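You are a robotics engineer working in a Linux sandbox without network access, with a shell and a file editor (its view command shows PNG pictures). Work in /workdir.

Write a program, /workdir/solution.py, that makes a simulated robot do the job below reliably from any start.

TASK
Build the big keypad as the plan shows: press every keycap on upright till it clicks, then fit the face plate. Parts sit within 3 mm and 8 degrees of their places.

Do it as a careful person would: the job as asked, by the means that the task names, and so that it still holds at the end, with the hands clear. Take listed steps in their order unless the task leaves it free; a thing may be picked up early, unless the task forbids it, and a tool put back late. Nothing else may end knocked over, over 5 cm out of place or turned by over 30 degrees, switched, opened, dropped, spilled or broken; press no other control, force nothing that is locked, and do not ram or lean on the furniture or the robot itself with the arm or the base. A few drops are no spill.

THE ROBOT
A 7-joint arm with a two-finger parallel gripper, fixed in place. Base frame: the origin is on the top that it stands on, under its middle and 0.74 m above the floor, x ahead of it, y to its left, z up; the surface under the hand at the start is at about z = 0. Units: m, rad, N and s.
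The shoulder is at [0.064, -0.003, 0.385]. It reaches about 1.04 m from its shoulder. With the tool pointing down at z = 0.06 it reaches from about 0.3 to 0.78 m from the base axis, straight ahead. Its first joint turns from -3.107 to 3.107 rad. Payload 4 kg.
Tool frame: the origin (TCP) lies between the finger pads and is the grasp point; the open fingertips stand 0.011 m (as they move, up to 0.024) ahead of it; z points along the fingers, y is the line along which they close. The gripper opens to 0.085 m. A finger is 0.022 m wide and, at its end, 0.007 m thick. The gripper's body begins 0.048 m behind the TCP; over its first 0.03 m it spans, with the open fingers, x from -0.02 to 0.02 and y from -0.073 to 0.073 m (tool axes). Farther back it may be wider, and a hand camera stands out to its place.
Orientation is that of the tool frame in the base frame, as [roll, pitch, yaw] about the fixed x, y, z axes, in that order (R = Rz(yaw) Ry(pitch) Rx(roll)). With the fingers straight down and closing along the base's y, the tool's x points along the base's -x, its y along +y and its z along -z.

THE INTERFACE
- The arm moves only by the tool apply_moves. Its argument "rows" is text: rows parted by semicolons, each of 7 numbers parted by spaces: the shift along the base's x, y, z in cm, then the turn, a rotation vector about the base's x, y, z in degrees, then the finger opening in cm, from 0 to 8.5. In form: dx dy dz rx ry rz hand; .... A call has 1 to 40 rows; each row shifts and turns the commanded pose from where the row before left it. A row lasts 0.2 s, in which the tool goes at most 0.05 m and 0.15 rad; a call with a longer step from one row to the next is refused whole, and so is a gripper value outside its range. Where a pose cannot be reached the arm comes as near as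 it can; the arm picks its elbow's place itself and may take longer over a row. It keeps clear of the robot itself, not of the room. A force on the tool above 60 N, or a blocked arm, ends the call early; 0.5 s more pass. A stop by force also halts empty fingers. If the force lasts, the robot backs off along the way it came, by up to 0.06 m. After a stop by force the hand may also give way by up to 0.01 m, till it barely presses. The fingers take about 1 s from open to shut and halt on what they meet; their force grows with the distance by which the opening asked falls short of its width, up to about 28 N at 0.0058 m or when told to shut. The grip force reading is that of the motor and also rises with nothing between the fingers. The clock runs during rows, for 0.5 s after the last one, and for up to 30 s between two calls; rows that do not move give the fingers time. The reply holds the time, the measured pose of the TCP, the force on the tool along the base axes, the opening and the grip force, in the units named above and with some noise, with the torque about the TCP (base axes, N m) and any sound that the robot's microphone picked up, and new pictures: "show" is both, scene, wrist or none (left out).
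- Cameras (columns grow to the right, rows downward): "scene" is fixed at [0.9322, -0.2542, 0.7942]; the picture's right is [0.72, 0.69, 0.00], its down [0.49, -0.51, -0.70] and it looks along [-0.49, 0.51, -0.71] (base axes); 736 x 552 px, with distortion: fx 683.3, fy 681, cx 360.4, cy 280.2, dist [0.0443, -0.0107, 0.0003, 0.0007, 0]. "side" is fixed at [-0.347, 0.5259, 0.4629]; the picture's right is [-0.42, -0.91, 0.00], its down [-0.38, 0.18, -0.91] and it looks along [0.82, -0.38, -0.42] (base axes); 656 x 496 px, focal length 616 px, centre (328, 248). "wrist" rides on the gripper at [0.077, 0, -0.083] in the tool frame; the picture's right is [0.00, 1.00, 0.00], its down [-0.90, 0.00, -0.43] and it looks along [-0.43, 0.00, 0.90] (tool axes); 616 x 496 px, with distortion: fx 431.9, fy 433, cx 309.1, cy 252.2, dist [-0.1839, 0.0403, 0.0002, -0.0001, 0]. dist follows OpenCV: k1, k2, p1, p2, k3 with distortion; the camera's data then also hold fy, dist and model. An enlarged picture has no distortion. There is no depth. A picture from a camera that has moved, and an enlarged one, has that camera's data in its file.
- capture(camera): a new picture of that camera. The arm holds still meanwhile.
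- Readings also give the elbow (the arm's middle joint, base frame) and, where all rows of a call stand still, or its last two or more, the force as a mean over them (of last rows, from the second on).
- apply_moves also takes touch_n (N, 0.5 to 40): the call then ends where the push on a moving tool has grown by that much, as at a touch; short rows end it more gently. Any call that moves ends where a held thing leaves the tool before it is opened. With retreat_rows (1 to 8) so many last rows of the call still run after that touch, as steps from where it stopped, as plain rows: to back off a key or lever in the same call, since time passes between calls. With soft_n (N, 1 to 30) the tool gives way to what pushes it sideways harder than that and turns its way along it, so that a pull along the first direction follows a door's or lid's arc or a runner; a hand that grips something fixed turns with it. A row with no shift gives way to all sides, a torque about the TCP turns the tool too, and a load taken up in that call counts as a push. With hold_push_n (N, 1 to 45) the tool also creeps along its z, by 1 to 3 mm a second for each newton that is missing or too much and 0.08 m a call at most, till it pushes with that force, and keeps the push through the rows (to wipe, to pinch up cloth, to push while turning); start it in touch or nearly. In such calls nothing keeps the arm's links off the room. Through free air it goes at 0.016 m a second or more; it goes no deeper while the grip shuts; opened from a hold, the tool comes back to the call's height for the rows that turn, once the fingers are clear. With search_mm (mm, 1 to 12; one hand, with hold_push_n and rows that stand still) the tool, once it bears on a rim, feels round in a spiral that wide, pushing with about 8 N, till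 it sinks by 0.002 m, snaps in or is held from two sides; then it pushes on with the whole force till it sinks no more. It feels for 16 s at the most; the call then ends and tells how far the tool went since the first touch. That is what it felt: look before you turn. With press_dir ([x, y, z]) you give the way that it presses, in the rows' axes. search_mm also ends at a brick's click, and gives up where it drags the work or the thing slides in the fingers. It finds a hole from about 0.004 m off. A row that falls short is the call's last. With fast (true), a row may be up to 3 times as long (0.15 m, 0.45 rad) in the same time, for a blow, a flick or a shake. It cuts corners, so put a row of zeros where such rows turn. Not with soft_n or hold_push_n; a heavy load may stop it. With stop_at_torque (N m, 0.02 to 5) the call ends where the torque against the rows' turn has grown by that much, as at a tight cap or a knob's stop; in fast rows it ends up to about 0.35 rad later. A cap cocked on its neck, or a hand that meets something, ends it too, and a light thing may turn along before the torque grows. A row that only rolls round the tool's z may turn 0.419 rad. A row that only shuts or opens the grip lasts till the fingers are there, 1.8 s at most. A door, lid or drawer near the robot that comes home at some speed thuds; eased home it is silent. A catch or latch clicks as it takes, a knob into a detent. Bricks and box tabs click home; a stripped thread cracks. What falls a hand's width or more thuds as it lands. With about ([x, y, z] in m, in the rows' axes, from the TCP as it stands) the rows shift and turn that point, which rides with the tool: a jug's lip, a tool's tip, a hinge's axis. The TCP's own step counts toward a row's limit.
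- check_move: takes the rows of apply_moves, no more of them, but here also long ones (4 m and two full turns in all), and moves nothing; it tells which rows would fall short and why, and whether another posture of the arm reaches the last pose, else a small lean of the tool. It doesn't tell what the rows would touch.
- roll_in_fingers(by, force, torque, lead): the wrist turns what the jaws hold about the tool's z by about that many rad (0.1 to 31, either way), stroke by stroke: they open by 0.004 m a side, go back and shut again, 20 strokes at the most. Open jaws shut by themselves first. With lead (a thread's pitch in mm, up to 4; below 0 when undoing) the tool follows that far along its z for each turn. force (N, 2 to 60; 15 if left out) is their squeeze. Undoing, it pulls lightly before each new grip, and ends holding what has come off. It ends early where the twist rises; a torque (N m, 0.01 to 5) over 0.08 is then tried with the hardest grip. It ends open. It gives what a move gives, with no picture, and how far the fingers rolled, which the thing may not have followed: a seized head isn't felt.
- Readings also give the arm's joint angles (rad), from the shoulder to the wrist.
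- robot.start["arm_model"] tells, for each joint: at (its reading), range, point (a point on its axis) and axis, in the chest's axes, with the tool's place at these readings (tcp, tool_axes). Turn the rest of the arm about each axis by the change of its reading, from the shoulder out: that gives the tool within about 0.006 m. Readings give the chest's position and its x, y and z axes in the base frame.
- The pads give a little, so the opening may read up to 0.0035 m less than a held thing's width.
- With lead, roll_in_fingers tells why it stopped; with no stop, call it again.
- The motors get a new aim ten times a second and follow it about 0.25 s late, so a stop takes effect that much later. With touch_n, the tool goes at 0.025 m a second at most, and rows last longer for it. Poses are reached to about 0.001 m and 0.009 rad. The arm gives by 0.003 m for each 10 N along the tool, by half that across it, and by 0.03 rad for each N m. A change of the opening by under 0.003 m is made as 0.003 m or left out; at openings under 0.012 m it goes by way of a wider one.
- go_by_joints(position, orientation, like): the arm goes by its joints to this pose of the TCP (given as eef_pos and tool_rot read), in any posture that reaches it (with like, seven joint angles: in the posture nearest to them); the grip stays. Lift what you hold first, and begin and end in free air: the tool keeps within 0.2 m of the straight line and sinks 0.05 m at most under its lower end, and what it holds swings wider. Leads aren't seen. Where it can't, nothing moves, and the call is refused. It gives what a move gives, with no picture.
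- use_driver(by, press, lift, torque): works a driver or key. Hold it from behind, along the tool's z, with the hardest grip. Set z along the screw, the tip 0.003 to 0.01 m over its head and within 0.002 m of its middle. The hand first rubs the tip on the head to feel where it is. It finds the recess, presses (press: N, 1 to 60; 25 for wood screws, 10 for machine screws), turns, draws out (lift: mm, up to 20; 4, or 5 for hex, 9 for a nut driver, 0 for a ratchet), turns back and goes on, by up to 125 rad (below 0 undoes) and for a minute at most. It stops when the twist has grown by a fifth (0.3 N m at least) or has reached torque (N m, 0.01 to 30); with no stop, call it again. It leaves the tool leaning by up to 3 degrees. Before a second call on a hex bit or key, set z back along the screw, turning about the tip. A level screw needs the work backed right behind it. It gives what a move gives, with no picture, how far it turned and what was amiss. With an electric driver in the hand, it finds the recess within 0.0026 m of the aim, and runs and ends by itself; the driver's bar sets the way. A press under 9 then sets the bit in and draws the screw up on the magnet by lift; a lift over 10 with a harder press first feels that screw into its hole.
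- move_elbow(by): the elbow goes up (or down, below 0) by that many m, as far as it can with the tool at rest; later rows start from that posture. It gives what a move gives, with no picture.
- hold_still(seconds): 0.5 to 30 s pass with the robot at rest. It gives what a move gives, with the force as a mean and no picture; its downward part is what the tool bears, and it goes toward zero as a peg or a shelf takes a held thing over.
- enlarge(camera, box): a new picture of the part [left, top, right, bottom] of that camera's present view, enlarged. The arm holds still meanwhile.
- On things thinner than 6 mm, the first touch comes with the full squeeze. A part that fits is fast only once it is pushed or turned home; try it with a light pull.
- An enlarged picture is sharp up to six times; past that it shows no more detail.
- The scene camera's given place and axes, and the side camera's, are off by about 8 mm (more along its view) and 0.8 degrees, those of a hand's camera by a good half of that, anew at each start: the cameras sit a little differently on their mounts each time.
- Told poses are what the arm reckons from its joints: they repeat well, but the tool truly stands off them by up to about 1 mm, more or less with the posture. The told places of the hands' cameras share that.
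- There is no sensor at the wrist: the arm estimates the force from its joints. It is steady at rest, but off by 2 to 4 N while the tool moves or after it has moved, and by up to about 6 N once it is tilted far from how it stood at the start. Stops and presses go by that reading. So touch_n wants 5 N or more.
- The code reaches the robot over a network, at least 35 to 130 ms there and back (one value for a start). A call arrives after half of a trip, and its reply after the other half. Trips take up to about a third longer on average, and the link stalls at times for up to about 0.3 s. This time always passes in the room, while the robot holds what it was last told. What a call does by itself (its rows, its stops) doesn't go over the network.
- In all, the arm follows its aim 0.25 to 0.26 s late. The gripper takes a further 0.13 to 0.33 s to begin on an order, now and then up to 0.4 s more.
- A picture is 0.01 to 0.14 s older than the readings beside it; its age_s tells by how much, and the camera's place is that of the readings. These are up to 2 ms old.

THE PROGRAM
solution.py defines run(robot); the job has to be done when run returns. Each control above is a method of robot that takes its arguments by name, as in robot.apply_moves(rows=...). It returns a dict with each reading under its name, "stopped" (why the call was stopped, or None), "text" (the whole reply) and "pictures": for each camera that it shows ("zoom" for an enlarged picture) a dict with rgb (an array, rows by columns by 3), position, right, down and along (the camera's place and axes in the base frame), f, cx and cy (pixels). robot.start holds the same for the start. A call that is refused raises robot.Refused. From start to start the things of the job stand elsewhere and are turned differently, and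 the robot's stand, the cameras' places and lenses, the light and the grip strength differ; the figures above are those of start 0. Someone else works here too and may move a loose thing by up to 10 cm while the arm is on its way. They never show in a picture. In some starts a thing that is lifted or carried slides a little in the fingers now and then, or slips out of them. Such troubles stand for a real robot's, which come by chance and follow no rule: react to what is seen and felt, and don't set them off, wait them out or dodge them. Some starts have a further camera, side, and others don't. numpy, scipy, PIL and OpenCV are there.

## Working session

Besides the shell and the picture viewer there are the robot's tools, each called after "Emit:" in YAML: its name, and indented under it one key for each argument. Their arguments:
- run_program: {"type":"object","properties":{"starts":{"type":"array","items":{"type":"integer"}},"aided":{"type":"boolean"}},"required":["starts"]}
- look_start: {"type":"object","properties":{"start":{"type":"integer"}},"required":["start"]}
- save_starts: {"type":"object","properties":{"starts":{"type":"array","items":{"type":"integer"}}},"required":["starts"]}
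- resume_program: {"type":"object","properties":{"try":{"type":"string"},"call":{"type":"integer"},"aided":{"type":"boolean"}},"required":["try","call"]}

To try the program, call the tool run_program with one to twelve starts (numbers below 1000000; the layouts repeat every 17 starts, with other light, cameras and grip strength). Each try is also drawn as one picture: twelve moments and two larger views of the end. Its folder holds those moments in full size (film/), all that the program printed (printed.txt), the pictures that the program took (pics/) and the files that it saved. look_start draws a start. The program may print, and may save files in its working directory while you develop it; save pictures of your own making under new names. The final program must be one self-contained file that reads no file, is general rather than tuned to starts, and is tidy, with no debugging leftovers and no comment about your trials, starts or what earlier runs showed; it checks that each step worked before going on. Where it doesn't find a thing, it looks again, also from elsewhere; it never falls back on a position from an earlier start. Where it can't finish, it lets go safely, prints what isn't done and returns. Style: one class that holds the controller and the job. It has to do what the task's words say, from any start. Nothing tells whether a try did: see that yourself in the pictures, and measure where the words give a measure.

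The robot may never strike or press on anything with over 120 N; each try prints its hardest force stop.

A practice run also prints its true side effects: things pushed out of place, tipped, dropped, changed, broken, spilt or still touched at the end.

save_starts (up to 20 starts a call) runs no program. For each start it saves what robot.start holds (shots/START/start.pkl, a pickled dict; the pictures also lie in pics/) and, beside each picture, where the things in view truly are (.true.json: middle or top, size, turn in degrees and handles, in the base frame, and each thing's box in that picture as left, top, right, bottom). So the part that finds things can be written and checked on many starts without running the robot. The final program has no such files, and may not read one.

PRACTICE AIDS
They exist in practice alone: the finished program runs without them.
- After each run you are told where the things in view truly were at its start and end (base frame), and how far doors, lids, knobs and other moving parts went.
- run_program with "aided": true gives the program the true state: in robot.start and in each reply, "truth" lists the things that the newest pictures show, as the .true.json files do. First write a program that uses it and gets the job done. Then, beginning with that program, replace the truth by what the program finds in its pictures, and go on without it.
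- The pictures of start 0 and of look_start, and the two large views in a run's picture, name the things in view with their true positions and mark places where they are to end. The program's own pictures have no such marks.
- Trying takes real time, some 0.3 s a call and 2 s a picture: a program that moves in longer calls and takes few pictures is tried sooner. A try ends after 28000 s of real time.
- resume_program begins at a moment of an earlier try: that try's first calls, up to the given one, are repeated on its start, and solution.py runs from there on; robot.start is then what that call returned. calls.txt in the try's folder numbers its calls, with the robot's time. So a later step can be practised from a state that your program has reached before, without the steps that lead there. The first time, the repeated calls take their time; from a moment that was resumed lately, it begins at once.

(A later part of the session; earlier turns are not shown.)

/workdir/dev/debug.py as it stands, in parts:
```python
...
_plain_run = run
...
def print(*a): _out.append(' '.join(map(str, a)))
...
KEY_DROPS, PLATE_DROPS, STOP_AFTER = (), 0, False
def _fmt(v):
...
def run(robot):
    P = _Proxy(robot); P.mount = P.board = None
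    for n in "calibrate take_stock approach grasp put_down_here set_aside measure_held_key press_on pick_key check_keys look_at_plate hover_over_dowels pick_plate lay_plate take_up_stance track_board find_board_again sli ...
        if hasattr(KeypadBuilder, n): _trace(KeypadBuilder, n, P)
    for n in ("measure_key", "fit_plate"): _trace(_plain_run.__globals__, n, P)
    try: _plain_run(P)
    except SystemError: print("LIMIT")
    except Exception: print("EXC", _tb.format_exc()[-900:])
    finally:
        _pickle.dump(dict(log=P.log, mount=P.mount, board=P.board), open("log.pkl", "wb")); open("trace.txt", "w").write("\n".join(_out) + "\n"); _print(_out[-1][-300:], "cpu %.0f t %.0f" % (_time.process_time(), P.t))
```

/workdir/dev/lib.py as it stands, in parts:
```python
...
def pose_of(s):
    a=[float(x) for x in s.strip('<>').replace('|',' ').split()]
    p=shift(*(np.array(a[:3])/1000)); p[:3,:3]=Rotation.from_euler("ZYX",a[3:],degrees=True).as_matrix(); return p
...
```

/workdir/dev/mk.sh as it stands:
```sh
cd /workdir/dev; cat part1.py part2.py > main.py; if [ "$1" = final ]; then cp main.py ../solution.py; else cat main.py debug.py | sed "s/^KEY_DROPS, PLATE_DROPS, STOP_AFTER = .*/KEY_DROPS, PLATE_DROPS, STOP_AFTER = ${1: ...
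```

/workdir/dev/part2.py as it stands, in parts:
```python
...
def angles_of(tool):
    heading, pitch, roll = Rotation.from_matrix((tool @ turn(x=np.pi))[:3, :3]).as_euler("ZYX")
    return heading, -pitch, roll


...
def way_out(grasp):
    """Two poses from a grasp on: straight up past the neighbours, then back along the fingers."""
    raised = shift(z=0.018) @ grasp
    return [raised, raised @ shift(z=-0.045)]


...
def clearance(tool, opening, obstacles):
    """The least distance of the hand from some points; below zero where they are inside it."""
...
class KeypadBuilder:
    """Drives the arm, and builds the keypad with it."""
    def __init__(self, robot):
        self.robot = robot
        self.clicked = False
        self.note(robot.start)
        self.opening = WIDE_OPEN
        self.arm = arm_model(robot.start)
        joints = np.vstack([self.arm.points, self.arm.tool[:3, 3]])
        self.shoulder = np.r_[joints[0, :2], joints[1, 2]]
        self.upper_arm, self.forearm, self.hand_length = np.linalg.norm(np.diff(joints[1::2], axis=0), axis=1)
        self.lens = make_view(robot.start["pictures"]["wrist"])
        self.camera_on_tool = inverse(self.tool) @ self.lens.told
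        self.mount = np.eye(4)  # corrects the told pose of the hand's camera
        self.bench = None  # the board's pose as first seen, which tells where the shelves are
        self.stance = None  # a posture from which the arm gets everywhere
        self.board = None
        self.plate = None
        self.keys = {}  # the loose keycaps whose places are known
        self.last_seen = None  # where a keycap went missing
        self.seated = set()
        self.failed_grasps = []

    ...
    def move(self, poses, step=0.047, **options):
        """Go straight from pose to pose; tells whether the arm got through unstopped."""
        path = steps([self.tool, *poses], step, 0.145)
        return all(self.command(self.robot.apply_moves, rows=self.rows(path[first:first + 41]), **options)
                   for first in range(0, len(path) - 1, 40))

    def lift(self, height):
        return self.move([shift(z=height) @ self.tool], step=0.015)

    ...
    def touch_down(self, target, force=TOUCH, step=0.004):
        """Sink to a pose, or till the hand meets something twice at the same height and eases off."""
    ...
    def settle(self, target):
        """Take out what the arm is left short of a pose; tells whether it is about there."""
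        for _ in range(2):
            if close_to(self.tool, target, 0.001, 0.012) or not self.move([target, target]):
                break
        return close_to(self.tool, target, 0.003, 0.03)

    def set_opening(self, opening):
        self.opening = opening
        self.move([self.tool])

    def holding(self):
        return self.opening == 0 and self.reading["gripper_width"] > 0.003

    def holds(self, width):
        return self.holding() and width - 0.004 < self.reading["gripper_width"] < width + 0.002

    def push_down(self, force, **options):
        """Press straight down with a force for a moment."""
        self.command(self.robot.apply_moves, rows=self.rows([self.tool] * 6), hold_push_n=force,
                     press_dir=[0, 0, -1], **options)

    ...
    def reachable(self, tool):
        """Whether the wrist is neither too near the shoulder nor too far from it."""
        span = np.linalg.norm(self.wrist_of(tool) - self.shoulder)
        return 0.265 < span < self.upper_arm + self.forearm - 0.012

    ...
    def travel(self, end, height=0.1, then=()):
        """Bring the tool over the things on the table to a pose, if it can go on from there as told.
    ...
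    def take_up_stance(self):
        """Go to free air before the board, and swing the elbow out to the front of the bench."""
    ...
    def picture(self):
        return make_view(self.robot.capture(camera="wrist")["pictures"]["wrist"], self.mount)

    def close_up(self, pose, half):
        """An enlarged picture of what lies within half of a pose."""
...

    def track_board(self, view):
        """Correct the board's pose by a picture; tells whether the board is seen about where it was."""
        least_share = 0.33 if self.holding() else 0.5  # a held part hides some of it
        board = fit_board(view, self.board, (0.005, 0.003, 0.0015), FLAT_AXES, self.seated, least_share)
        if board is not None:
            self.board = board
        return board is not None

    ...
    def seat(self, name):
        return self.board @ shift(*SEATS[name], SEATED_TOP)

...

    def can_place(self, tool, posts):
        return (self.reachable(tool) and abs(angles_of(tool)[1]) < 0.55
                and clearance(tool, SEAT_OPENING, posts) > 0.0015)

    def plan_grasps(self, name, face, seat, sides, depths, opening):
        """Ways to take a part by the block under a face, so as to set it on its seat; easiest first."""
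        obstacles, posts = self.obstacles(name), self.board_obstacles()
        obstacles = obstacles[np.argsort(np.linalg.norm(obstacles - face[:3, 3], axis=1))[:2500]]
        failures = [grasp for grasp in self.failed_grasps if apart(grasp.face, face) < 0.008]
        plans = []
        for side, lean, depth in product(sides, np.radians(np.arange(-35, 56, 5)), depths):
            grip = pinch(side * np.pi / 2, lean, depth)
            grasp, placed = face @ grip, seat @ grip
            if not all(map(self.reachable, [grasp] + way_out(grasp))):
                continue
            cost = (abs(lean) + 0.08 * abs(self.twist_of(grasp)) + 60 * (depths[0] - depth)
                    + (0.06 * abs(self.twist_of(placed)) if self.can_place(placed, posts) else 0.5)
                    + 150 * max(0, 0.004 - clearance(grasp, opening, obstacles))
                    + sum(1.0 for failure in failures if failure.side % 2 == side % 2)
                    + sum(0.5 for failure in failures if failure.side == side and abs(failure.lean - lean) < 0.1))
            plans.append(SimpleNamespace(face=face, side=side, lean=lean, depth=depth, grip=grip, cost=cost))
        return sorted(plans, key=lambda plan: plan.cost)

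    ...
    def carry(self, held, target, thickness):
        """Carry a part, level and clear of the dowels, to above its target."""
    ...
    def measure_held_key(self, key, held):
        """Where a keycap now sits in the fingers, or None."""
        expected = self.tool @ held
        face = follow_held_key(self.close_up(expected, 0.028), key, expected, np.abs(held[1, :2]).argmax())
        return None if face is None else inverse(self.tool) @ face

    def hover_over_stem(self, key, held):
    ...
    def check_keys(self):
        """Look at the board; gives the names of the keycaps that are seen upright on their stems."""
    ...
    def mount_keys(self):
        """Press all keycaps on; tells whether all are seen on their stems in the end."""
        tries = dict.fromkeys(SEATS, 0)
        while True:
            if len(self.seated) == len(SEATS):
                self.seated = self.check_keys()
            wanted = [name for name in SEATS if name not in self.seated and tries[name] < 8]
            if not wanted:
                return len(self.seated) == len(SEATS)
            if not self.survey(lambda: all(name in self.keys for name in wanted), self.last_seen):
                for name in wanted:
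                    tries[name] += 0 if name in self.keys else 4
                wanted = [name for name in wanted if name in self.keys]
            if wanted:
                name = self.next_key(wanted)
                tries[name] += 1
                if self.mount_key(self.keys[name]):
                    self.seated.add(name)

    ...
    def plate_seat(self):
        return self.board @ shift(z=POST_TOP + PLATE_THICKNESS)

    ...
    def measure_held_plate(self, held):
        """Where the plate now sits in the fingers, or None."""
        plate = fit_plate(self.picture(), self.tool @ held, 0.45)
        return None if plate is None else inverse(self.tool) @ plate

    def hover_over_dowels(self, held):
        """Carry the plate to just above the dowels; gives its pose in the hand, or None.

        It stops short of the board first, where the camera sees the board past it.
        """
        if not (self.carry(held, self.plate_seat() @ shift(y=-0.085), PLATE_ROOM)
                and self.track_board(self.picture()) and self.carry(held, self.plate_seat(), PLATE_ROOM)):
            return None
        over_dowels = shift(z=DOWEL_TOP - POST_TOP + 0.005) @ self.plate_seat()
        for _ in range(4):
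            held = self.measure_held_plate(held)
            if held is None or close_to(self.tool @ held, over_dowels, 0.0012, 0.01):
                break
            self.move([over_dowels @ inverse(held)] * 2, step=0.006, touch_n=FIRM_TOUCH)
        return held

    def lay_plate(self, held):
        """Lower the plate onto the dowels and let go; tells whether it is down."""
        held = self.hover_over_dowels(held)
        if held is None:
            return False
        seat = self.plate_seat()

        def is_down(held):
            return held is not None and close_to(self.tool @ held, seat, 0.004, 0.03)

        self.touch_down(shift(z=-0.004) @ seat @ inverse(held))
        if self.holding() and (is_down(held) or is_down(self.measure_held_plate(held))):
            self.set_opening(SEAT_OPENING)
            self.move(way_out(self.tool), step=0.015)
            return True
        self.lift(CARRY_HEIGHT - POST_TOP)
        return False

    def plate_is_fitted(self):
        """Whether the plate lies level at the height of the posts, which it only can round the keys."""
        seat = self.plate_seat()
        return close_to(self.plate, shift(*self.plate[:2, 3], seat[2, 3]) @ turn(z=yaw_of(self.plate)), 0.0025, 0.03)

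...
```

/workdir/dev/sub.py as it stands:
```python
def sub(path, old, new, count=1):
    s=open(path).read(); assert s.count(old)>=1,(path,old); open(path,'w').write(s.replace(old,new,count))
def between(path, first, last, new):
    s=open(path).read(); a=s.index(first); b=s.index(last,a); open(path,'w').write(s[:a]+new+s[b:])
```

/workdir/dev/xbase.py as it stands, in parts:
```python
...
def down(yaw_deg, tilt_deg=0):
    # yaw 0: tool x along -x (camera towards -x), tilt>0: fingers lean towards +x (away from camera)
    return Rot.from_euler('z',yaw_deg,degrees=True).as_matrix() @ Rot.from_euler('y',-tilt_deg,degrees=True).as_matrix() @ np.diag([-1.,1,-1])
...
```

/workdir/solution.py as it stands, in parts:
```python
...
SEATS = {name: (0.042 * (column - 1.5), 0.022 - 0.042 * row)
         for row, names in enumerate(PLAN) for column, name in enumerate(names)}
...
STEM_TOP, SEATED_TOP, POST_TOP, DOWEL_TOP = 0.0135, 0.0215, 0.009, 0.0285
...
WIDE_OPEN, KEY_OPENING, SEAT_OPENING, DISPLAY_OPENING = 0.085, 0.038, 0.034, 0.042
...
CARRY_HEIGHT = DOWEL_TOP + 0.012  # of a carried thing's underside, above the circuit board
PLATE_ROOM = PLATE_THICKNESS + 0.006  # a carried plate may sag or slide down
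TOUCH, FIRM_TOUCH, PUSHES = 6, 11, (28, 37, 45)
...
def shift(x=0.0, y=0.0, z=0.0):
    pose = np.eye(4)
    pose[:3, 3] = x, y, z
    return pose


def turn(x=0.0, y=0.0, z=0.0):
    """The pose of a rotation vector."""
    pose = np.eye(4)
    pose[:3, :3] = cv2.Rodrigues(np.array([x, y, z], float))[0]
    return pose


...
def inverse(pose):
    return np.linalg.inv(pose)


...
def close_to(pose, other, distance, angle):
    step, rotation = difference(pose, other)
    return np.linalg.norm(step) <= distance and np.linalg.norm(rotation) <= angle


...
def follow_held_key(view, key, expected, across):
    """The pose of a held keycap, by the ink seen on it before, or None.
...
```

```bash
cd /workdir/dev; cat > e5.py <<'EOF'
from sub import *
P='part2.py'
sub(P,'''        for _ in range(2):
            arrived = self.travel(end, end[2, 3], then=[placed, *way_out(placed)])
            if arrived or not self.holding():
                return arrived and self.holding()
            self.take_up_stance()
        return False
''','''        way_on = [placed, *way_out(placed)]
        arrived = self.travel(end, end[2, 3], way_on)
        if self.holding() and not arrived:
            self.take_up_stance()
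            arrived = self.travel(end, end[2, 3], way_on)
        return arrived and self.holding()
''')
sub(P,'''    def can_place(self, tool, posts):
        return (self.reachable(tool) and abs(angles_of(tool)[1]) < 0.55
                and clearance(tool, SEAT_OPENING, posts) > 0.0015)
''','''    def can_place(self, tool, posts, margin=0.0):
        """Whether the hand can let go at a pose over the board."""
        return (self.reachable(tool) and abs(angles_of(tool)[1]) < 0.55
                and clearance(tool, SEAT_OPENING, posts) > margin)
''')
sub(P,'self.can_place(placed, posts) else','self.can_place(placed, posts, 0.0015) else')
sub(P,'''        expected = self.tool @ held
        face = follow_held_key(self.close_up(expected, 0.028), key, expected, np.abs(held[1, :2]).argmax())
        return None if face is None else inverse(self.tool) @ face
''','''        expected, across = self.tool @ held, np.abs(held[1, :2]).argmax()
        face = follow_held_key(self.close_up(expected, 0.028), key, expected, across)
        if face is None:
            return None
        held = inverse(self.tool) @ face
        self.square_up_camera(np.arctan(-held[0, across] / held[1, across]))
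        return held
''')
sub(P,'''    def track_board(self, view):''','''    def square_up_camera(self, skew):
        """Ease the camera's mount round the tool's z, as a part that looks skew is square to the pads."""
        correction = turn(z=-0.2 * np.clip(skew, -0.025, 0.025))
        self.mount = inverse(self.camera_on_tool) @ correction @ self.camera_on_tool @ self.mount

    def track_board(self, view):''')
sub(P,'''        self.touch_down(shift(z=-0.004) @ seat @ inverse(held))
        if self.holding() and (is_down''','''        self.touch_down(shift(z=-0.004) @ seat @ inverse(held))
        if self.holding() and (self.tool @ held)[2, 3] - seat[2, 3] > DOWEL_TOP - POST_TOP - 0.003:
            self.push_down(FIRM_TOUCH, search_mm=3)
        if self.holding() and (is_down''')
sub(P,'''        """Lower the plate onto the dowels and let go; tells whether it is down."""
''','''        """Lower the plate onto the dowels and let go; tells whether it is down.

        Where it comes to rest on their tips, it feels round for the holes.
        """
''')
EOF
python3 e5.py; python3 - <<'EOF'
from sub import *
sub('debug.py','''    try: _plain_run(P)''','''    if STOP_AFTER:
        _lay = KeypadBuilder.hover_over_dowels
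        def off(self, held):
            held = _lay(self, held); a = P.rng.uniform(0, 6.3); d = shift(STOP_AFTER * np.cos(a), STOP_AFTER * np.sin(a))
            if held is not None and not P.carries: P.carries = 1; self.board = d @ self.board; self.move([d @ self.tool] * 2); print("OFFSET", _fmt(d))
            return held
        KeypadBuilder.hover_over_dowels = off
    try: _plain_run(P)''')
EOF
sh mk.sh final; python3 unused.py; sh mk.sh "(), 0, 0.0028"; grep -n "^KEY_DROPS" ../solution.py
```

```text
fn run
fn __init__
1392 117 15
1401:KEY_DROPS, PLATE_DROPS, STOP_AFTER = (), 0, 0.0028
```

Emit:
run_program:
  starts: [210,205,201,202]

```text
start 210: the program ran to its end; ended at 466 s after 352 calls; force stops 0; side effects: none; picture: runs/019_start210/film.png
truly, at the start (base frame, m): face plate middle [0.72, 0.339, 0.018], turned 0.0 degrees; number keycap middle [0.09, 0.239, 0.012], turned 8.0 degrees; clear keycap middle [0.15, 0.239, 0.012], turned -5.0 degrees; number keycap middle [0.21, 0.239, 0.012], turned 84.0 degrees; number keycap middle [0.27, 0.239, 0.012], turned -12.0 degrees; number keycap middle [0.09, 0.311, 0.012], turned -6.0 degrees; number keycap middle [0.15, 0.311, 0.012], turned -88.0 degrees; confirm keycap middle [0.21, 0.311, 0.012], turned 4.0 degrees; number keycap middle [0.27, 0.311, 0.012], turned 14.0 degrees; number keycap middle [0.63, 0.203, 0.012], turned -7.0 degrees; number keycap middle [0.69, 0.203, 0.012], turned 6.0 degrees; cancel keycap middle [0.75, 0.203, 0.012], turned -3.0 degrees; number keycap middle [0.854, 0.145, 0.008], turned 123.0 degrees; switch board middle [0.45, 0.27, 0.029], turned 0.0 degrees; large keycap tray middle [0.72, 0.305, 0.006], turned 0.0 degrees
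truly, at the end (base frame, m): face plate middle [0.451, 0.268, 0.052], turned 0.0 degrees; number keycap middle [0.387, 0.207, 0.042], turned 0.0 degrees; clear keycap middle [0.513, 0.249, 0.042], turned 0.0 degrees; number keycap middle [0.429, 0.291, 0.042], turned 0.0 degrees; number keycap middle [0.471, 0.207, 0.042], turned 0.0 degrees; number keycap middle [0.387, 0.249, 0.042], turned 0.0 degrees; number keycap middle [0.387, 0.291, 0.042], turned 0.0 degrees; confirm keycap middle [0.513, 0.207, 0.042], turned 0.0 degrees; number keycap middle [0.471, 0.249, 0.042], turned 0.0 degrees; number keycap middle [0.471, 0.291, 0.042], turned 0.0 degrees; number keycap middle [0.429, 0.207, 0.042], turned 0.0 degrees; cancel keycap middle [0.513, 0.291, 0.042], turned 1.0 degrees; number keycap middle [0.429, 0.249, 0.042], turned 1.0 degrees; switch board middle [0.45, 0.269, 0.029], turned 0.0 degrees; small keycap tray middle [0.18, 0.275, 0.006], turned 0.0 degrees; keypad plan middle [0.45, 0.57, 0.133], turned 0.0 degrees
The keypad is built. cpu 34 t 466

start 205: the program ran to its end; ended at 520 s after 358 calls; force stops 0; side effects: none; picture: runs/019_start205/film.png
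truly, at the start (base frame, m): face plate middle [0.328, -0.67, 0.018], turned -89.0 degrees; number keycap middle [0.239, -0.04, 0.012], turned -82.0 degrees; clear keycap middle [0.239, -0.1, 0.012], turned -95.0 degrees; number keycap middle [0.239, -0.16, 0.012], turned -6.0 degrees; number keycap middle [0.239, -0.22, 0.012], turned -102.0 degrees; number keycap middle [0.311, -0.04, 0.012], turned -96.0 degrees; number keycap middle [0.311, -0.1, 0.012], turned -178.0 degrees; confirm keycap middle [0.311, -0.16, 0.012], turned -86.0 degrees; number keycap middle [0.311, -0.22, 0.012], turned -76.0 degrees; number keycap middle [0.19, -0.583, 0.012], turned -96.0 degrees; number keycap middle [0.191, -0.643, 0.012], turned -83.0 degrees; cancel keycap middle [0.192, -0.703, 0.012], turned -92.0 degrees; number keycap middle [0.194, -0.763, 0.012], turned 4.0 degrees; hole punch lever middle [-0.32, -0.828, 0.138], turned to -0.0 degrees (shut 0.0, open 16.0); hole punch middle [-0.32, -0.838, 0.099], turned -180.0 degrees
truly, at the end (base frame, m): face plate middle [0.267, -0.396, 0.052], turned -93.0 degrees; number keycap middle [0.207, -0.331, 0.042], turned -93.0 degrees; clear keycap middle [0.244, -0.458, 0.042], turned -92.0 degrees; number keycap middle [0.289, -0.376, 0.042], turned -92.0 degrees; number keycap middle [0.204, -0.415, 0.042], turned -92.0 degrees; number keycap middle [0.249, -0.332, 0.042], turned -93.0 degrees; number keycap middle [0.291, -0.334, 0.042], turned -92.0 degrees; confirm keycap middle [0.202, -0.457, 0.042], turned -92.0 degrees; number keycap middle [0.246, -0.416, 0.042], turned -92.0 degrees; number keycap middle [0.287, -0.418, 0.042], turned -93.0 degrees; number keycap middle [0.205, -0.373, 0.042], turned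 -92.0 degrees; cancel keycap middle [0.286, -0.46, 0.042], turned -92.0 degrees; number keycap middle [0.247, -0.374, 0.042], turned -93.0 degrees; switch board middle [0.266, -0.396, 0.029], turned -93.0 degrees; small keycap tray middle [0.275, -0.13, 0.006], turned -90.0 degrees; keypad plan middle [0.558, -0.387, 0.133], turned -90.0 degrees
truly, parts that move: hole punch lever turns from 0 (shut) to 16 (open) degrees: -0 at the start, -0 to -0 on the way, -0 at the end
The keypad is built. cpu 31 t 520

start 201: the program ran to its end; ended at 487 s after 350 calls; force stops 0; side effects: none; picture: runs/019_start201/film.png
truly, at the start (base frame, m): face plate middle [0.708, 0.33, 0.018], turned 2.0 degrees; number keycap middle [0.09, 0.239, 0.012], turned 8.0 degrees; clear keycap middle [0.15, 0.239, 0.012], turned -5.0 degrees; number keycap middle [0.21, 0.239, 0.012], turned 84.0 degrees; number keycap middle [0.27, 0.239, 0.012], turned -12.0 degrees; number keycap middle [0.09, 0.311, 0.012], turned -6.0 degrees; number keycap middle [0.15, 0.311, 0.012], turned -88.0 degrees; confirm keycap middle [0.21, 0.311, 0.012], turned 4.0 degrees; number keycap middle [0.27, 0.311, 0.012], turned 14.0 degrees; number keycap middle [0.623, 0.191, 0.012], turned -5.0 degrees; number keycap middle [0.683, 0.193, 0.012], turned 8.0 degrees; cancel keycap middle [0.743, 0.195, 0.012], turned -1.0 degrees; number keycap middle [0.878, 0.264, 0.008], turned 126.0 degrees; small keycap tray middle [0.18, 0.275, 0.006], turned 0.0 degrees; yellow t-shirt middle [-0.128, 0.416, 0.032], its own corners (two of the hem, then the upper outer ends) [[-0.049, 0.42, 0.001], [-0.121, 0.412, 0.001], [-0.177, 0.514, 0.001], [-0.073, 0.339, 0.001]], the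 middle of its top edge [-0.212, 0.438, 0.005], 20% lying open; keypad plan middle [0.45, 0.57, 0.133], turned 0.0 degrees
truly, at the end (base frame, m): face plate middle [0.45, 0.268, 0.052], turned 0.0 degrees; number keycap middle [0.387, 0.207, 0.042], turned 1.0 degrees; clear keycap middle [0.513, 0.249, 0.042], turned 0.0 degrees; number keycap middle [0.429, 0.291, 0.042], turned 0.0 degrees; number keycap middle [0.471, 0.207, 0.042], turned 0.0 degrees; number keycap middle [0.387, 0.249, 0.042], turned 0.0 degrees; number keycap middle [0.387, 0.291, 0.042], turned 0.0 degrees; confirm keycap middle [0.513, 0.207, 0.042], turned 0.0 degrees; number keycap middle [0.471, 0.249, 0.042], turned 0.0 degrees; number keycap middle [0.471, 0.291, 0.042], turned 0.0 degrees; number keycap middle [0.429, 0.207, 0.042], turned 0.0 degrees; cancel keycap middle [0.513, 0.291, 0.042], turned 0.0 degrees; number keycap middle [0.429, 0.249, 0.042], turned 0.0 degrees; switch board middle [0.45, 0.269, 0.029], turned 0.0 degrees; small keycap tray middle [0.18, 0.275, 0.006], turned 0.0 degrees; keypad plan middle [0.45, 0.57, 0.133], turned 0.0 degrees
The keypad is built. cpu 36 t 487

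start 202: the program ran to its end; ended at 501 s after 357 calls; force stops 0; side effects: none; picture: runs/019_start202/film.png
truly, at the start (base frame, m): face plate middle [0.709, 0.324, 0.018], turned -2.0 degrees; number keycap middle [0.09, 0.239, 0.012], turned 8.0 degrees; clear keycap middle [0.15, 0.239, 0.012], turned -5.0 degrees; number keycap middle [0.21, 0.239, 0.012], turned 84.0 degrees; number keycap middle [0.27, 0.239, 0.012], turned -12.0 degrees; number keycap middle [0.09, 0.311, 0.012], turned -6.0 degrees; number keycap middle [0.15, 0.311, 0.012], turned -88.0 degrees; confirm keycap middle [0.21, 0.311, 0.012], turned 4.0 degrees; number keycap middle [0.27, 0.311, 0.012], turned 14.0 degrees; number keycap middle [0.613, 0.192, 0.012], turned -9.0 degrees; number keycap middle [0.877, 0.261, 0.008], turned -121.0 degrees; cancel keycap middle [0.776, 0.176, 0.012], turned 119.0 degrees; number keycap middle [0.869, 0.156, 0.008], turned -92.0 degrees; hole punch lever middle [0.877, -0.32, 0.138], turned to -0.0 degrees (shut 0.0, open 16.0); hole punch middle [0.888, -0.32, 0.099], turned -90.0 degrees
truly, at the end (base frame, m): face plate middle [0.449, 0.269, 0.052], turned 0.0 degrees; number keycap middle [0.387, 0.207, 0.042], turned 0.0 degrees; clear keycap middle [0.513, 0.249, 0.042], turned 0.0 degrees; number keycap middle [0.428, 0.291, 0.042], turned 0.0 degrees; number keycap middle [0.471, 0.207, 0.042], turned -1.0 degrees; number keycap middle [0.387, 0.249, 0.042], turned 0.0 degrees; number keycap middle [0.386, 0.291, 0.042], turned 0.0 degrees; confirm keycap middle [0.513, 0.207, 0.042], turned 0.0 degrees; number keycap middle [0.471, 0.249, 0.042], turned 0.0 degrees; number keycap middle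 [0.47, 0.291, 0.042], turned 0.0 degrees; number keycap middle [0.429, 0.207, 0.042], turned 0.0 degrees; cancel keycap middle [0.512, 0.291, 0.042], turned 0.0 degrees; number keycap middle [0.429, 0.249, 0.042], turned -1.0 degrees; switch board middle [0.45, 0.269, 0.029], turned 0.0 degrees; small keycap tray middle [0.18, 0.275, 0.006], turned 0.0 degrees; keypad plan middle [0.488, 0.563, 0.133], turned 1.0 degrees
truly, parts that move: hole punch lever turns from 0 (shut) to 16 (open) degrees: -0 at the start, -0 to -0 on the way, -0 at the end
The keypad is built. cpu 32 t 501
```

```bash
cd /workdir/runs; for s in 210 205 201 202; do echo == $s; grep -A7 "^OFFSET" 019_start$s/trace.txt | grep -v "fit_plate\|hover_over" | cut -c1-250; done; cd ../dev; python3 odd.py 019 | cut -c1-200; python3 - <<'EOF'
from lib import *
import re
for s in (210,205):
    T=open('/workdir/runs/019_start%d/trace.txt'%s).read(); ys=[]
    for m in re.finditer(r'measure_held_key\(.*-> (<[^>]*>)',T):
        H=pose_of(m[1]); a=np.abs(H[1,:2]).argmax(); ys.append(round(-np.degrees(H[0,a]/H[1,a]),1))
    print(s,list(map(float,ys)))
EOF
```

```text
== 210
OFFSET <1.4 -2.4 0.0|0.0 0.0 0.0>
      #343 apply_moves {'touch_n': 6} pos [0.445, 0.331, 0.0733] F [0.7, 4.1, 4.4] w 0.026 heard None went None stop: stopped in row 8: the force on the tool changed by as much as was asked; the commanded pose now lies on the ro
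      #344 apply_moves {'touch_n': 6} pos [0.4449, 0.3309, 0.0733] F [0.9, 3.2, 2.4] w 0.026 heard None went None stop: stopped in row 2: the force on the tool changed by as much as was asked; the commanded pose now lies on the ro
lay_plate(<-3.9 62.6 29.2|-0.0 -14.8 179.8>) #333-347 t460 -> True
      #348 move_elbow {'by': -0.060354436321172544} pos [0.4338, 0.3295, 0.1353] F [1.1, 0.5, 2.2] w 0.034 heard None went None stop: None
look_at_plate(<450.8 267.0 44.6|0.6 0.0 0.0>) #347-351 t465 -> <450.2 267.8 45.2|0.5 -0.1 -0.3>
== 205
OFFSET <1.5 -2.4 0.0|0.0 0.0 0.0>
      #314 apply_moves {'touch_n': 6} pos [0.3331, -0.3985, 0.0902] F [-0.9, -0.9, 1.2] w 0.0259 heard None went None stop: stopped in row 5: the force on the tool changed by as much as was asked; the commanded pose now lies on the ro
      #315 apply_moves {'touch_n': 6} pos [0.333, -0.3985, 0.09] F [-2.4, 0.2, 1.1] w 0.0259 heard None went None stop: stopped in row 3: the force on the tool changed by as much as was asked; the commanded pose now lies on the ro
      #317 apply_moves {'hold_push_n': 11, 'search_mm': 3} pos [0.3291, -0.3954, 0.0713] F [-0.1, 0.1, 7.4] w 0.0259 heard None went [-0.0035, 0.0026, -0.0025] stop: None
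lay_plate(<-4.1 62.5 28.9|0.4 -10.1 180.0>) #304-319 t468 -> False
      #324 apply_moves {'touch_n': 6} pos [0.3905, -0.6677, 0.0376] F [-0.4, -1.7, 2.3] w 0.0259 heard None went None stop: stopped in row 22: the force on the tool changed by as much as was asked; the commanded pose now lies on the r
      #325 apply_moves {'touch_n': 6} pos [0.391, -0.6672, 0.0371] F [-0.1, -1.3, 2.4] w 0.0259 heard None went None stop: stopped in row 3: the force on the tool changed by as much as was asked; the commanded pose now lies on the ro
== 201
OFFSET <0.4 -2.8 0.0|0.0 0.0 0.0>
      #341 apply_moves {'touch_n': 6} pos [0.4483, 0.3305, 0.0735] F [2.5, 3.1, -0.5] w 0.026 heard None went None stop: stopped in row 8: the force on the tool changed by as much as was asked; the commanded pose now lies on the ro
      #342 apply_moves {'touch_n': 6} pos [0.4483, 0.3304, 0.0735] F [2.9, 1.9, -1.8] w 0.026 heard None went None stop: stopped in row 2: the force on the tool changed by as much as was asked; the commanded pose now lies on the ro
lay_plate(<-2.4 62.4 29.3|-0.3 -10.0 -179.8>) #331-345 t481 -> True
      #346 move_elbow {'by': -0.06545658462828641} pos [0.4401, 0.3291, 0.1371] F [1.6, 1.0, 0.2] w 0.034 heard None went None stop: None
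look_at_plate(<450.6 266.3 44.5|0.0 0.0 0.0>) #345-349 t485 -> <450.5 268.0 44.8|-0.0 0.0 -0.0>
== 202
OFFSET <0.5 2.8 0.0|0.0 0.0 0.0>
      #348 apply_moves {'touch_n': 6} pos [0.4473, 0.333, 0.0927] F [-1.0, -0.1, -0.2] w 0.0261 heard None went None stop: stopped in row 4: the force on the tool changed by as much as was asked; the commanded pose now lies on the ro
      #349 apply_moves {'touch_n': 6} pos [0.4478, 0.3329, 0.0925] F [-0.7, 0.4, -0.8] w 0.0261 heard None went None stop: stopped in row 3: the force on the tool changed by as much as was asked; the commanded pose now lies on the ro
      #351 apply_moves {'hold_push_n': 11, 'search_mm': 3} pos [0.4463, 0.3311, 0.0744] F [-1.3, 1.4, 0.3] w 0.0261 heard None went [-0.002, -0.0019, -0.0179] stop: stopped in row 5: it sank and bears again, or is held from two sides; the commanded p
lay_plate(<-2.5 62.6 29.2|-0.1 -9.8 179.7>) #338-353 t496 -> True
look_at_plate(<449.8 271.4 44.8|-0.0 0.0 0.0>) #353-356 t500 -> <449.3 269.4 45.4|0.3 -0.1 -0.0>
start201 snaps 12 looks 3 grasp(plan)#131 take_up_stance#294 put_down_here#349 | slides |
start202 snaps 12 looks 2 take_up_stance#283 take_up_stance#286 put_down_here#290 set_aside#282 find_board_again#296 press_on(8)#282 put_down_here#356 | slides | (351, 'stopped in row 5: it sank and b
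start205 snaps 12 looks 2 lay_plate()#304 put_down_here#322 find_board_again#328 put_down_here#357 | slides |
start210 snaps 12 looks 2 put_down_here#351 | slides |
210 [1.2, 1.0, 0.9, 0.7, 0.1, 0.2, 0.7, 0.3, -0.0, -0.0, 0.1, 0.1, 0.1, -0.0, -0.0, 0.2, 0.3, -0.6, -0.5, 0.5, 0.4, 2.5, 2.1]
205 [0.7, 0.6, -0.0, 0.3, -0.1, 0.2, 0.0, 0.0, 0.4, 0.3, -0.1, -0.3, -0.2, 0.3, 0.3, 0.1, 0.1, 0.1]
```

```bash
cd /workdir/dev; cat > e6.py <<'EOF'
from sub import *
P='part2.py'
between(P,'    def square_up_camera(self, skew):','    def track_board(self, view):','''    def square_up_camera(self):
        """Correct the camera's mount round the tool's z, by how skew the held keycaps have looked."""
        if len(self.skews) >= len(SEATS):
            correction = turn(z=-np.median(self.skews))
            self.mount = inverse(self.camera_on_tool) @ correction @ self.camera_on_tool @ self.mount
            self.skews.clear()

''')
sub(P,'self.square_up_camera(np.arctan(-held[0, across] / held[1, across]))','self.skews.append(np.arctan(-held[0, across] / held[1, across]))')
sub(P,'''        self.bench = None  #''','''        self.skews = []  # how far held keycaps look turned, though they sit square to the pads
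        self.bench = None  #''')
sub(P,'''                self.seated = self.check_keys()
''','''                self.square_up_camera()
                self.seated = self.check_keys()
''')
between(P,'    def hover_over_dowels(self, held):','    def plate_is_fitted(self):','''    def hover_over_dowels(self, held, seat):
        """Bring the plate, level, to just above the dowels; gives its pose in the hand, or None."""
        over_dowels = shift(z=DOWEL_TOP - POST_TOP + 0.005) @ seat
        for _ in range(4):
            held = self.measure_held_plate(held)
            if held is None or close_to(self.tool @ held, over_dowels, 0.0012, 0.01):
                break
            self.move([over_dowels @ inverse(held)] * 2, step=0.006, touch_n=FIRM_TOUCH)
        return held

    def slip_onto_dowels(self, held, seat):
        """Lower the plate till it meets something; tells whether it is then down on the posts."""
        self.touch_down(shift(z=-0.004) @ seat @ inverse(held))
        if not close_to(self.tool @ held, seat, 0.004, 0.03):
            held = self.measure_held_plate(held)
        return self.holding() and held is not None and close_to(self.tool @ held, seat, 0.004, 0.03)

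    def lay_plate(self, held):
        """Carry the plate to the board, lay it over the dowels and let go; tells whether it is down.

        It stops short of the board first, where the camera sees the board past it. If it catches
        on the dowels, it is lifted and tried a little to each side.
        """
        if not (self.carry(held, self.plate_seat() @ shift(y=-0.085), PLATE_ROOM)
                and self.track_board(self.picture()) and self.carry(held, self.plate_seat(), PLATE_ROOM)):
            return False
        for x, y in ((0, 0), (1, 0), (-1, 0), (0, 1), (0, -1)):
            seat = self.plate_seat() @ shift(0.002 * x, 0.002 * y)
            held = self.hover_over_dowels(held, seat) if self.holding() else None
            if held is None:
                break
            if self.slip_onto_dowels(held, seat):
                self.set_opening(SEAT_OPENING)
                self.move(way_out(self.tool), step=0.015)
                return True
            self.lift(CARRY_HEIGHT - POST_TOP)
        return False

''')
between('debug.py','    if STOP_AFTER:','    try: _plain_run(P)','''    if STOP_AFTER:
        _tb0 = KeypadBuilder.track_board
        def off(self, view):
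            ok = _tb0(self, view); a = P.rng.uniform(0, 6.3); d = shift(STOP_AFTER * np.cos(a), STOP_AFTER * np.sin(a))
            if self.holds(0.0245) and not P.carries: P.carries = 1; self.board = d @ self.board; print("OFFSET", _fmt(d))
            return ok
        KeypadBuilder.track_board = off
''')
sub('debug.py','hover_over_dowels','hover_over_dowels slip_onto_dowels')
EOF
python3 e6.py; sh mk.sh final; python3 unused.py; sh mk.sh "(), 0, 0.003"; grep -n "^KEY_DROPS" ../solution.py
```

```text
fn run
fn __init__
1395 117 15
1404:KEY_DROPS, PLATE_DROPS, STOP_AFTER = (), 0, 0.003
```

Emit:
run_program:
  starts: [210,205,202,204]

```text
start 210: the program ran to its end; ended at 512 s after 396 calls; force stops 0; side effects: none; picture: runs/020_start210/film.png
truly, at the start (base frame, m): face plate middle [0.72, 0.339, 0.018], turned 0.0 degrees; number keycap middle [0.09, 0.239, 0.012], turned 8.0 degrees; clear keycap middle [0.15, 0.239, 0.012], turned -5.0 degrees; number keycap middle [0.21, 0.239, 0.012], turned 84.0 degrees; number keycap middle [0.27, 0.239, 0.012], turned -12.0 degrees; number keycap middle [0.09, 0.311, 0.012], turned -6.0 degrees; number keycap middle [0.15, 0.311, 0.012], turned -88.0 degrees; confirm keycap middle [0.21, 0.311, 0.012], turned 4.0 degrees; number keycap middle [0.27, 0.311, 0.012], turned 14.0 degrees; number keycap middle [0.63, 0.203, 0.012], turned -7.0 degrees; number keycap middle [0.69, 0.203, 0.012], turned 6.0 degrees; cancel keycap middle [0.75, 0.203, 0.012], turned -3.0 degrees; number keycap middle [0.854, 0.145, 0.008], turned 123.0 degrees; switch board middle [0.45, 0.27, 0.029], turned 0.0 degrees; large keycap tray middle [0.72, 0.305, 0.006], turned 0.0 degrees
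truly, at the end (base frame, m): face plate middle [0.45, 0.268, 0.052], turned 1.0 degrees; number keycap middle [0.387, 0.206, 0.042], turned 1.0 degrees; clear keycap middle [0.513, 0.249, 0.042], turned 1.0 degrees; number keycap middle [0.429, 0.291, 0.042], turned 0.0 degrees; number keycap middle [0.471, 0.207, 0.042], turned 0.0 degrees; number keycap middle [0.387, 0.248, 0.042], turned 1.0 degrees; number keycap middle [0.387, 0.29, 0.042], turned 1.0 degrees; confirm keycap middle [0.513, 0.207, 0.042], turned 0.0 degrees; number keycap middle [0.471, 0.249, 0.042], turned 0.0 degrees; number keycap middle [0.471, 0.291, 0.042], turned 0.0 degrees; number keycap middle [0.429, 0.207, 0.042], turned 1.0 degrees; cancel keycap middle [0.513, 0.291, 0.042], turned 0.0 degrees; number keycap middle [0.429, 0.249, 0.042], turned 1.0 degrees; switch board middle [0.45, 0.269, 0.029], turned 0.0 degrees; small keycap tray middle [0.18, 0.275, 0.006], turned 0.0 degrees; keypad plan middle [0.45, 0.57, 0.133], turned 0.0 degrees
The keypad is built. cpu 39 t 512

start 205: the program ran to its end; ended at 481 s after 343 calls; force stops 0; side effects: none; picture: runs/020_start205/film.png
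truly, at the start (base frame, m): face plate middle [0.328, -0.67, 0.018], turned -89.0 degrees; number keycap middle [0.239, -0.04, 0.012], turned -82.0 degrees; clear keycap middle [0.239, -0.1, 0.012], turned -95.0 degrees; number keycap middle [0.239, -0.16, 0.012], turned -6.0 degrees; number keycap middle [0.239, -0.22, 0.012], turned -102.0 degrees; number keycap middle [0.311, -0.04, 0.012], turned -96.0 degrees; number keycap middle [0.311, -0.1, 0.012], turned -178.0 degrees; confirm keycap middle [0.311, -0.16, 0.012], turned -86.0 degrees; number keycap middle [0.311, -0.22, 0.012], turned -76.0 degrees; number keycap middle [0.19, -0.583, 0.012], turned -96.0 degrees; number keycap middle [0.191, -0.643, 0.012], turned -83.0 degrees; cancel keycap middle [0.192, -0.703, 0.012], turned -92.0 degrees; number keycap middle [0.194, -0.763, 0.012], turned 4.0 degrees; hole punch lever middle [-0.32, -0.828, 0.138], turned to -0.0 degrees (shut 0.0, open 16.0); hole punch middle [-0.32, -0.838, 0.099], turned -180.0 degrees
truly, at the end (base frame, m): face plate middle [0.269, -0.401, 0.052], turned -90.0 degrees; number keycap middle [0.207, -0.337, 0.042], turned -90.0 degrees; clear keycap middle [0.249, -0.463, 0.042], turned -90.0 degrees; number keycap middle [0.291, -0.379, 0.042], turned -90.0 degrees; number keycap middle [0.207, -0.421, 0.042], turned -90.0 degrees; number keycap middle [0.249, -0.337, 0.042], turned -90.0 degrees; number keycap middle [0.291, -0.337, 0.042], turned -90.0 degrees; confirm keycap middle [0.207, -0.463, 0.042], turned -90.0 degrees; number keycap middle [0.249, -0.421, 0.042], turned -90.0 degrees; number keycap middle [0.291, -0.421, 0.042], turned -90.0 degrees; number keycap middle [0.207, -0.379, 0.042], turned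 -90.0 degrees; cancel keycap middle [0.291, -0.463, 0.042], turned -90.0 degrees; number keycap middle [0.249, -0.379, 0.042], turned -90.0 degrees; switch board middle [0.269, -0.4, 0.029], turned -90.0 degrees; small keycap tray middle [0.275, -0.13, 0.006], turned -90.0 degrees; keypad plan middle [0.558, -0.387, 0.133], turned -90.0 degrees
truly, parts that move: hole punch lever turns from 0 (shut) to 16 (open) degrees: -0 at the start, -0 to -0 on the way, -0 at the end
The keypad is built. cpu 33 t 481

start 202: the program ran to its end; ended at 505 s after 363 calls; force stops 0; side effects: none; picture: runs/020_start202/film.png
truly, at the start (base frame, m): face plate middle [0.709, 0.324, 0.018], turned -2.0 degrees; number keycap middle [0.09, 0.239, 0.012], turned 8.0 degrees; clear keycap middle [0.15, 0.239, 0.012], turned -5.0 degrees; number keycap middle [0.21, 0.239, 0.012], turned 84.0 degrees; number keycap middle [0.27, 0.239, 0.012], turned -12.0 degrees; number keycap middle [0.09, 0.311, 0.012], turned -6.0 degrees; number keycap middle [0.15, 0.311, 0.012], turned -88.0 degrees; confirm keycap middle [0.21, 0.311, 0.012], turned 4.0 degrees; number keycap middle [0.27, 0.311, 0.012], turned 14.0 degrees; number keycap middle [0.613, 0.192, 0.012], turned -9.0 degrees; number keycap middle [0.877, 0.261, 0.008], turned -121.0 degrees; cancel keycap middle [0.776, 0.176, 0.012], turned 119.0 degrees; number keycap middle [0.869, 0.156, 0.008], turned -92.0 degrees; hole punch lever middle [0.877, -0.32, 0.138], turned to -0.0 degrees (shut 0.0, open 16.0); hole punch middle [0.888, -0.32, 0.099], turned -90.0 degrees
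truly, at the end (base frame, m): face plate middle [0.449, 0.269, 0.052], turned 0.0 degrees; number keycap middle [0.387, 0.207, 0.042], turned 0.0 degrees; clear keycap middle [0.512, 0.25, 0.042], turned 0.0 degrees; number keycap middle [0.428, 0.292, 0.042], turned 0.0 degrees; number keycap middle [0.471, 0.208, 0.042], turned 0.0 degrees; number keycap middle [0.386, 0.249, 0.042], turned 0.0 degrees; number keycap middle [0.386, 0.291, 0.042], turned 0.0 degrees; confirm keycap middle [0.513, 0.208, 0.042], turned 0.0 degrees; number keycap middle [0.47, 0.25, 0.042], turned 0.0 degrees; number keycap middle [0.47, 0.292, 0.042], turned 0.0 degrees; number keycap middle [0.429, 0.208, 0.042], turned 0.0 degrees; cancel keycap middle [0.512, 0.292, 0.042], turned -1.0 degrees; number keycap middle [0.428, 0.25, 0.042], turned 0.0 degrees; switch board middle [0.449, 0.27, 0.029], turned 0.0 degrees; small keycap tray middle [0.18, 0.275, 0.006], turned 0.0 degrees; keypad plan middle [0.488, 0.563, 0.133], turned 1.0 degrees
truly, parts that move: hole punch lever turns from 0 (shut) to 16 (open) degrees: -0 at the start, -0 to -0 on the way, -0 at the end
The keypad is built. cpu 33 t 505

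start 204: the program ran to its end; ended at 494 s after 363 calls; force stops 0; side effects: none; picture: runs/020_start204/film.png
truly, at the start (base frame, m): face plate middle [0.712, 0.33, 0.018], turned 0.0 degrees; number keycap middle [0.09, 0.239, 0.012], turned 8.0 degrees; clear keycap middle [0.15, 0.239, 0.012], turned -5.0 degrees; number keycap middle [0.21, 0.239, 0.012], turned 84.0 degrees; number keycap middle [0.27, 0.239, 0.012], turned -12.0 degrees; number keycap middle [0.09, 0.311, 0.012], turned -6.0 degrees; number keycap middle [0.15, 0.311, 0.012], turned -88.0 degrees; confirm keycap middle [0.21, 0.311, 0.012], turned 4.0 degrees; number keycap middle [0.27, 0.311, 0.012], turned 14.0 degrees; number keycap middle [0.621, 0.195, 0.012], turned -7.0 degrees; number keycap middle [0.681, 0.194, 0.012], turned 6.0 degrees; cancel keycap middle [0.741, 0.194, 0.012], turned -3.0 degrees; number keycap middle [0.801, 0.194, 0.012], turned 93.0 degrees
truly, at the end (base frame, m): face plate middle [0.451, 0.27, 0.052], turned 0.0 degrees; number keycap middle [0.387, 0.207, 0.042], turned 0.0 degrees; clear keycap middle [0.513, 0.249, 0.042], turned 0.0 degrees; number keycap middle [0.429, 0.291, 0.042], turned -1.0 degrees; number keycap middle [0.471, 0.207, 0.042], turned 0.0 degrees; number keycap middle [0.387, 0.249, 0.042], turned 1.0 degrees; number keycap middle [0.387, 0.291, 0.042], turned 0.0 degrees; confirm keycap middle [0.513, 0.207, 0.042], turned 0.0 degrees; number keycap middle [0.471, 0.249, 0.042], turned 0.0 degrees; number keycap middle [0.471, 0.291, 0.042], turned 0.0 degrees; number keycap middle [0.429, 0.207, 0.042], turned 0.0 degrees; cancel keycap middle [0.513, 0.291, 0.042], turned 0.0 degrees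; number keycap middle [0.429, 0.249, 0.042], turned 0.0 degrees; switch board middle [0.45, 0.269, 0.029], turned 0.0 degrees; small keycap tray middle [0.18, 0.275, 0.006], turned 0.0 degrees; keypad plan middle [0.439, 0.555, 0.133], turned 0.0 degrees
The keypad is built. cpu 40 t 494
```

```bash
cd /workdir/runs; for s in 210 205 202 204; do echo == $s $(grep "^OFFSET" 020_start$s/trace.txt) $(grep "slip_onto_dowels\|^lay_plate" 020_start$s/trace.txt | awk '{print $NF}') $(grep -B1 "^check_keys" 020_start$s/trace.txt | head -1); done; cd ../dev; python3 odd.py 020 | cut -c1-200; sed -n '/# -* the keycaps/,$p' part2.py | sed -n '1,135p'
```

```text
== 210 OFFSET <2.8 -1.1 0.0|0.0 0.0 0.0> False False True True BOARD <449.9 268.6 27.9|0.4 0.0 0.0>
== 205 OFFSET <-0.6 -2.9 0.0|0.0 0.0 0.0> False False True True BOARD <269.2 -398.6 28.2|-89.9 0.0 0.0>
== 202 OFFSET <-2.9 -0.9 0.0|0.0 0.0 0.0> True True BOARD <449.9 269.7 28.8|0.0 0.0 0.0>
== 204 OFFSET <2.6 1.5 0.0|0.0 0.0 0.0> False False True True BOARD <450.2 268.8 28.3|-0.2 0.0 0.0>
start202 snaps 12 looks 2 take_up_stance#290 take_up_stance#293 put_down_here#298 set_aside#289 find_board_again#304 press_on(8)#289 put_down_here#362 | slides |
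start204 snaps 12 looks 2 grasp(plan)#317 pick_plate()#314 slip_onto_dowels()#340 slip_onto_dowels()#348 put_down_here#362 | slides 4#113:2.1mm/1 |
start205 snaps 12 looks 3 grasp(plan)#95 slip_onto_dowels()#318 slip_onto_dowels()#326 put_down_here#342 | slides |
start210 snaps 12 looks 3 grasp(plan)#58 slip_onto_stem(4)#127 slip_onto_stem(4)#137 slip_onto_dowels()#370 slip_onto_dowels()#378 put_down_here#395 | slides 4#126:2.2mm/2 |
    # ------------------------------------------------------------ the keycaps

    def plan_key(self, name):
        return self.plan_grasps(name, self.keys[name].pose, self.seat(name), range(4), (0.0105, 0.007), KEY_OPENING)

    def pick_key(self, key):
        """Look closely at a keycap and take it; gives its pose in the hand, or None."""
        plan = self.approach(self.plan_key(key.name), KEY_OPENING)
        if not plan:
            return None
        view = self.close_up(key.pose, 0.032)
        face = measure_key(view, key.name, key.pose, ALL_AXES)
        held, self.last_seen = None, key.pose
        if face is not None:
            key.pose = levelled(face) if tilt_of(face) < 0.1 else face
            key.ink = ink_image(view, key.pose, 0.0125)
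            if close_to(key.pose, plan.face, 0.012, 0.15) and not self.on_stem(key):
                held = self.grasp(plan, key.pose, 2 * KEY_FACE[2])
                del self.keys[key.name]
        else:
            del self.keys[key.name]
        return held

    def on_stem(self, key):
        seat = self.seat(key.name)
        return close_to(shift(z=seat[2, 3] - key.pose[2, 3]) @ key.pose, seat, 0.004, 0.14)

    def measure_held_key(self, key, held):
        """Where a keycap now sits in the fingers, or None."""
        expected, across = self.tool @ held, np.abs(held[1, :2]).argmax()
        face = follow_held_key(self.close_up(expected, 0.028), key, expected, across)
        if face is None:
            return None
        held = inverse(self.tool) @ face
        self.skews.append(np.arctan(-held[0, across] / held[1, across]))
        return held

    def hover_over_stem(self, key, held):
        """Carry a keycap to its stem and look at both; gives its pose in the hand, or None."""
        for looked_again in (False, True):
            seat = self.seat(key.name)
            placeable = self.can_place(seat @ inverse(held), self.board_obstacles())
            if not (placeable and self.carry(held, seat, KEY_HEIGHT)):
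                break
            if self.track_board(self.picture()) or looked_again:
                return self.measure_held_key(key, held)
            if not self.find_board_again():
                break
        return None

    def slip_onto_stem(self, key, held, feel):
        """Lower a keycap till its stem is in it, feeling round for it if told; tells whether it is."""
        seat = self.seat(key.name)
        home = seat @ inverse(held)
        over_stem = shift(z=STEM_TOP + KEY_HEIGHT - SEATED_TOP + 0.004) @ home
        if not (self.move([shift(z=0.022) @ over_stem, over_stem, over_stem], step=0.012, touch_n=FIRM_TOUCH)
                and self.settle(over_stem)):
            return False
        self.touch_down(shift(z=-0.007) @ home, FIRM_TOUCH, step=0.002)
        if feel and self.tool[2, 3] - home[2, 3] > 0.0055:
            self.push_down(FIRM_TOUCH, search_mm=4)
        if self.clicked or not self.holding():
            return self.clicked
        held = self.measure_held_key(key, held)
        return held is not None and close_to(self.tool @ held, shift(z=0.0005) @ seat, 0.0032, 0.1)

    def press_home(self, name):
        """Press a keycap with the shut fingertips till it clicks; tells whether it is home.

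        One that bears the hardest push in silence, at the right height, has clicked before.
        """
        face = self.seat(name)[:3, 3]
        self.opening = 0.0
        for heading in (angles_of(self.tool)[0], self.azimuth(face)):
            on_face = shift(*face) @ attitude(heading, 0) @ shift(z=-FINGERTIP)
            if self.travel(shift(z=0.025) @ on_face, then=[on_face]):
                break
        else:
            return False
        self.set_opening(0.0)
        self.clicked = False
        self.move([shift(z=-0.007) @ on_face], step=0.004, touch_n=FIRM_TOUCH)
        on_keycap = abs(self.tool[2, 3] - on_face[2, 3]) < 0.004
        for force in PUSHES:
            if on_keycap and not self.clicked:
                self.push_down(force)
        self.lift(0.05)
        return on_keycap

    def press_on(self, key, held):
        """Put the held keycap on its stem and press it home; tells whether it is."""
        self.clicked = False
        for attempt in range(4):
            measured = self.hover_over_stem(key, held)
            if measured is None:
                break
            held = measured
            home = self.seat(key.name) @ inverse(held)
            if not self.can_place(home, self.board_obstacles()) or fingertip_height(home) < self.board[2, 3] + 0.004:
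                break
            if self.slip_onto_stem(key, held, feel=attempt >= 2):
                self.last_seen = self.seat(key.name)
                self.set_opening(SEAT_OPENING)
                self.lift(0.03)
                return self.clicked or self.press_home(key.name)
            self.lift(0.02)
        self.set_aside(key, held)
        self.find_board_again()
        return False

    def set_aside(self, key, held):
        """Set a keycap down on the free table before the board, where it is easy to take anew."""
        self.move([self.tool])
        obstacles = self.obstacles()
        for y, x in product((-0.17, -0.24, -0.31), (0.08, 0.0, 0.16, -0.08)):
            point = apply(self.board, (x, y, KEY_HEIGHT - BOARD_HEIGHT))
            yaw = self.azimuth(point) + yaw_of(self.tool @ held) - angles_of(self.tool)[0]
            spot = shift(*point) @ turn(z=yaw)
            if self.holding() and np.linalg.norm(obstacles[:, :2] - spot[:2, 3], axis=1).min() > 0.05:
                if self.carry(held, spot, KEY_HEIGHT):
                    self.keys[key.name] = SimpleNamespace(name=key.name, pose=spot, score=0)
                    break
        self.last_seen = self.tool @ held
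        self.put_down_here()

    def check_keys(self):
        """Look at the board; gives the names of the keycaps that are seen upright on their stems."""
        good = set()
        for twist in (0.0, 0.8, -0.8):
            view = len(good) < len(SEATS) and self.look_at(apply(self.board, (*CIRCUIT[:2], 0)), 0.23, twist)
            if view and (self.track_board(view) or self.find_board_again()):
                view = self.close_up(self.board @ shift(*CIRCUIT[:2], SEATED_TOP), 0.085)
                for name in set(SEATS) - good:
                    pose, score = fit_key(view, name, self.seat(name), FLAT_AXES)
                    if score > 0 and close_to(pose, self.seat(name), 0.0025, 0.1):
```

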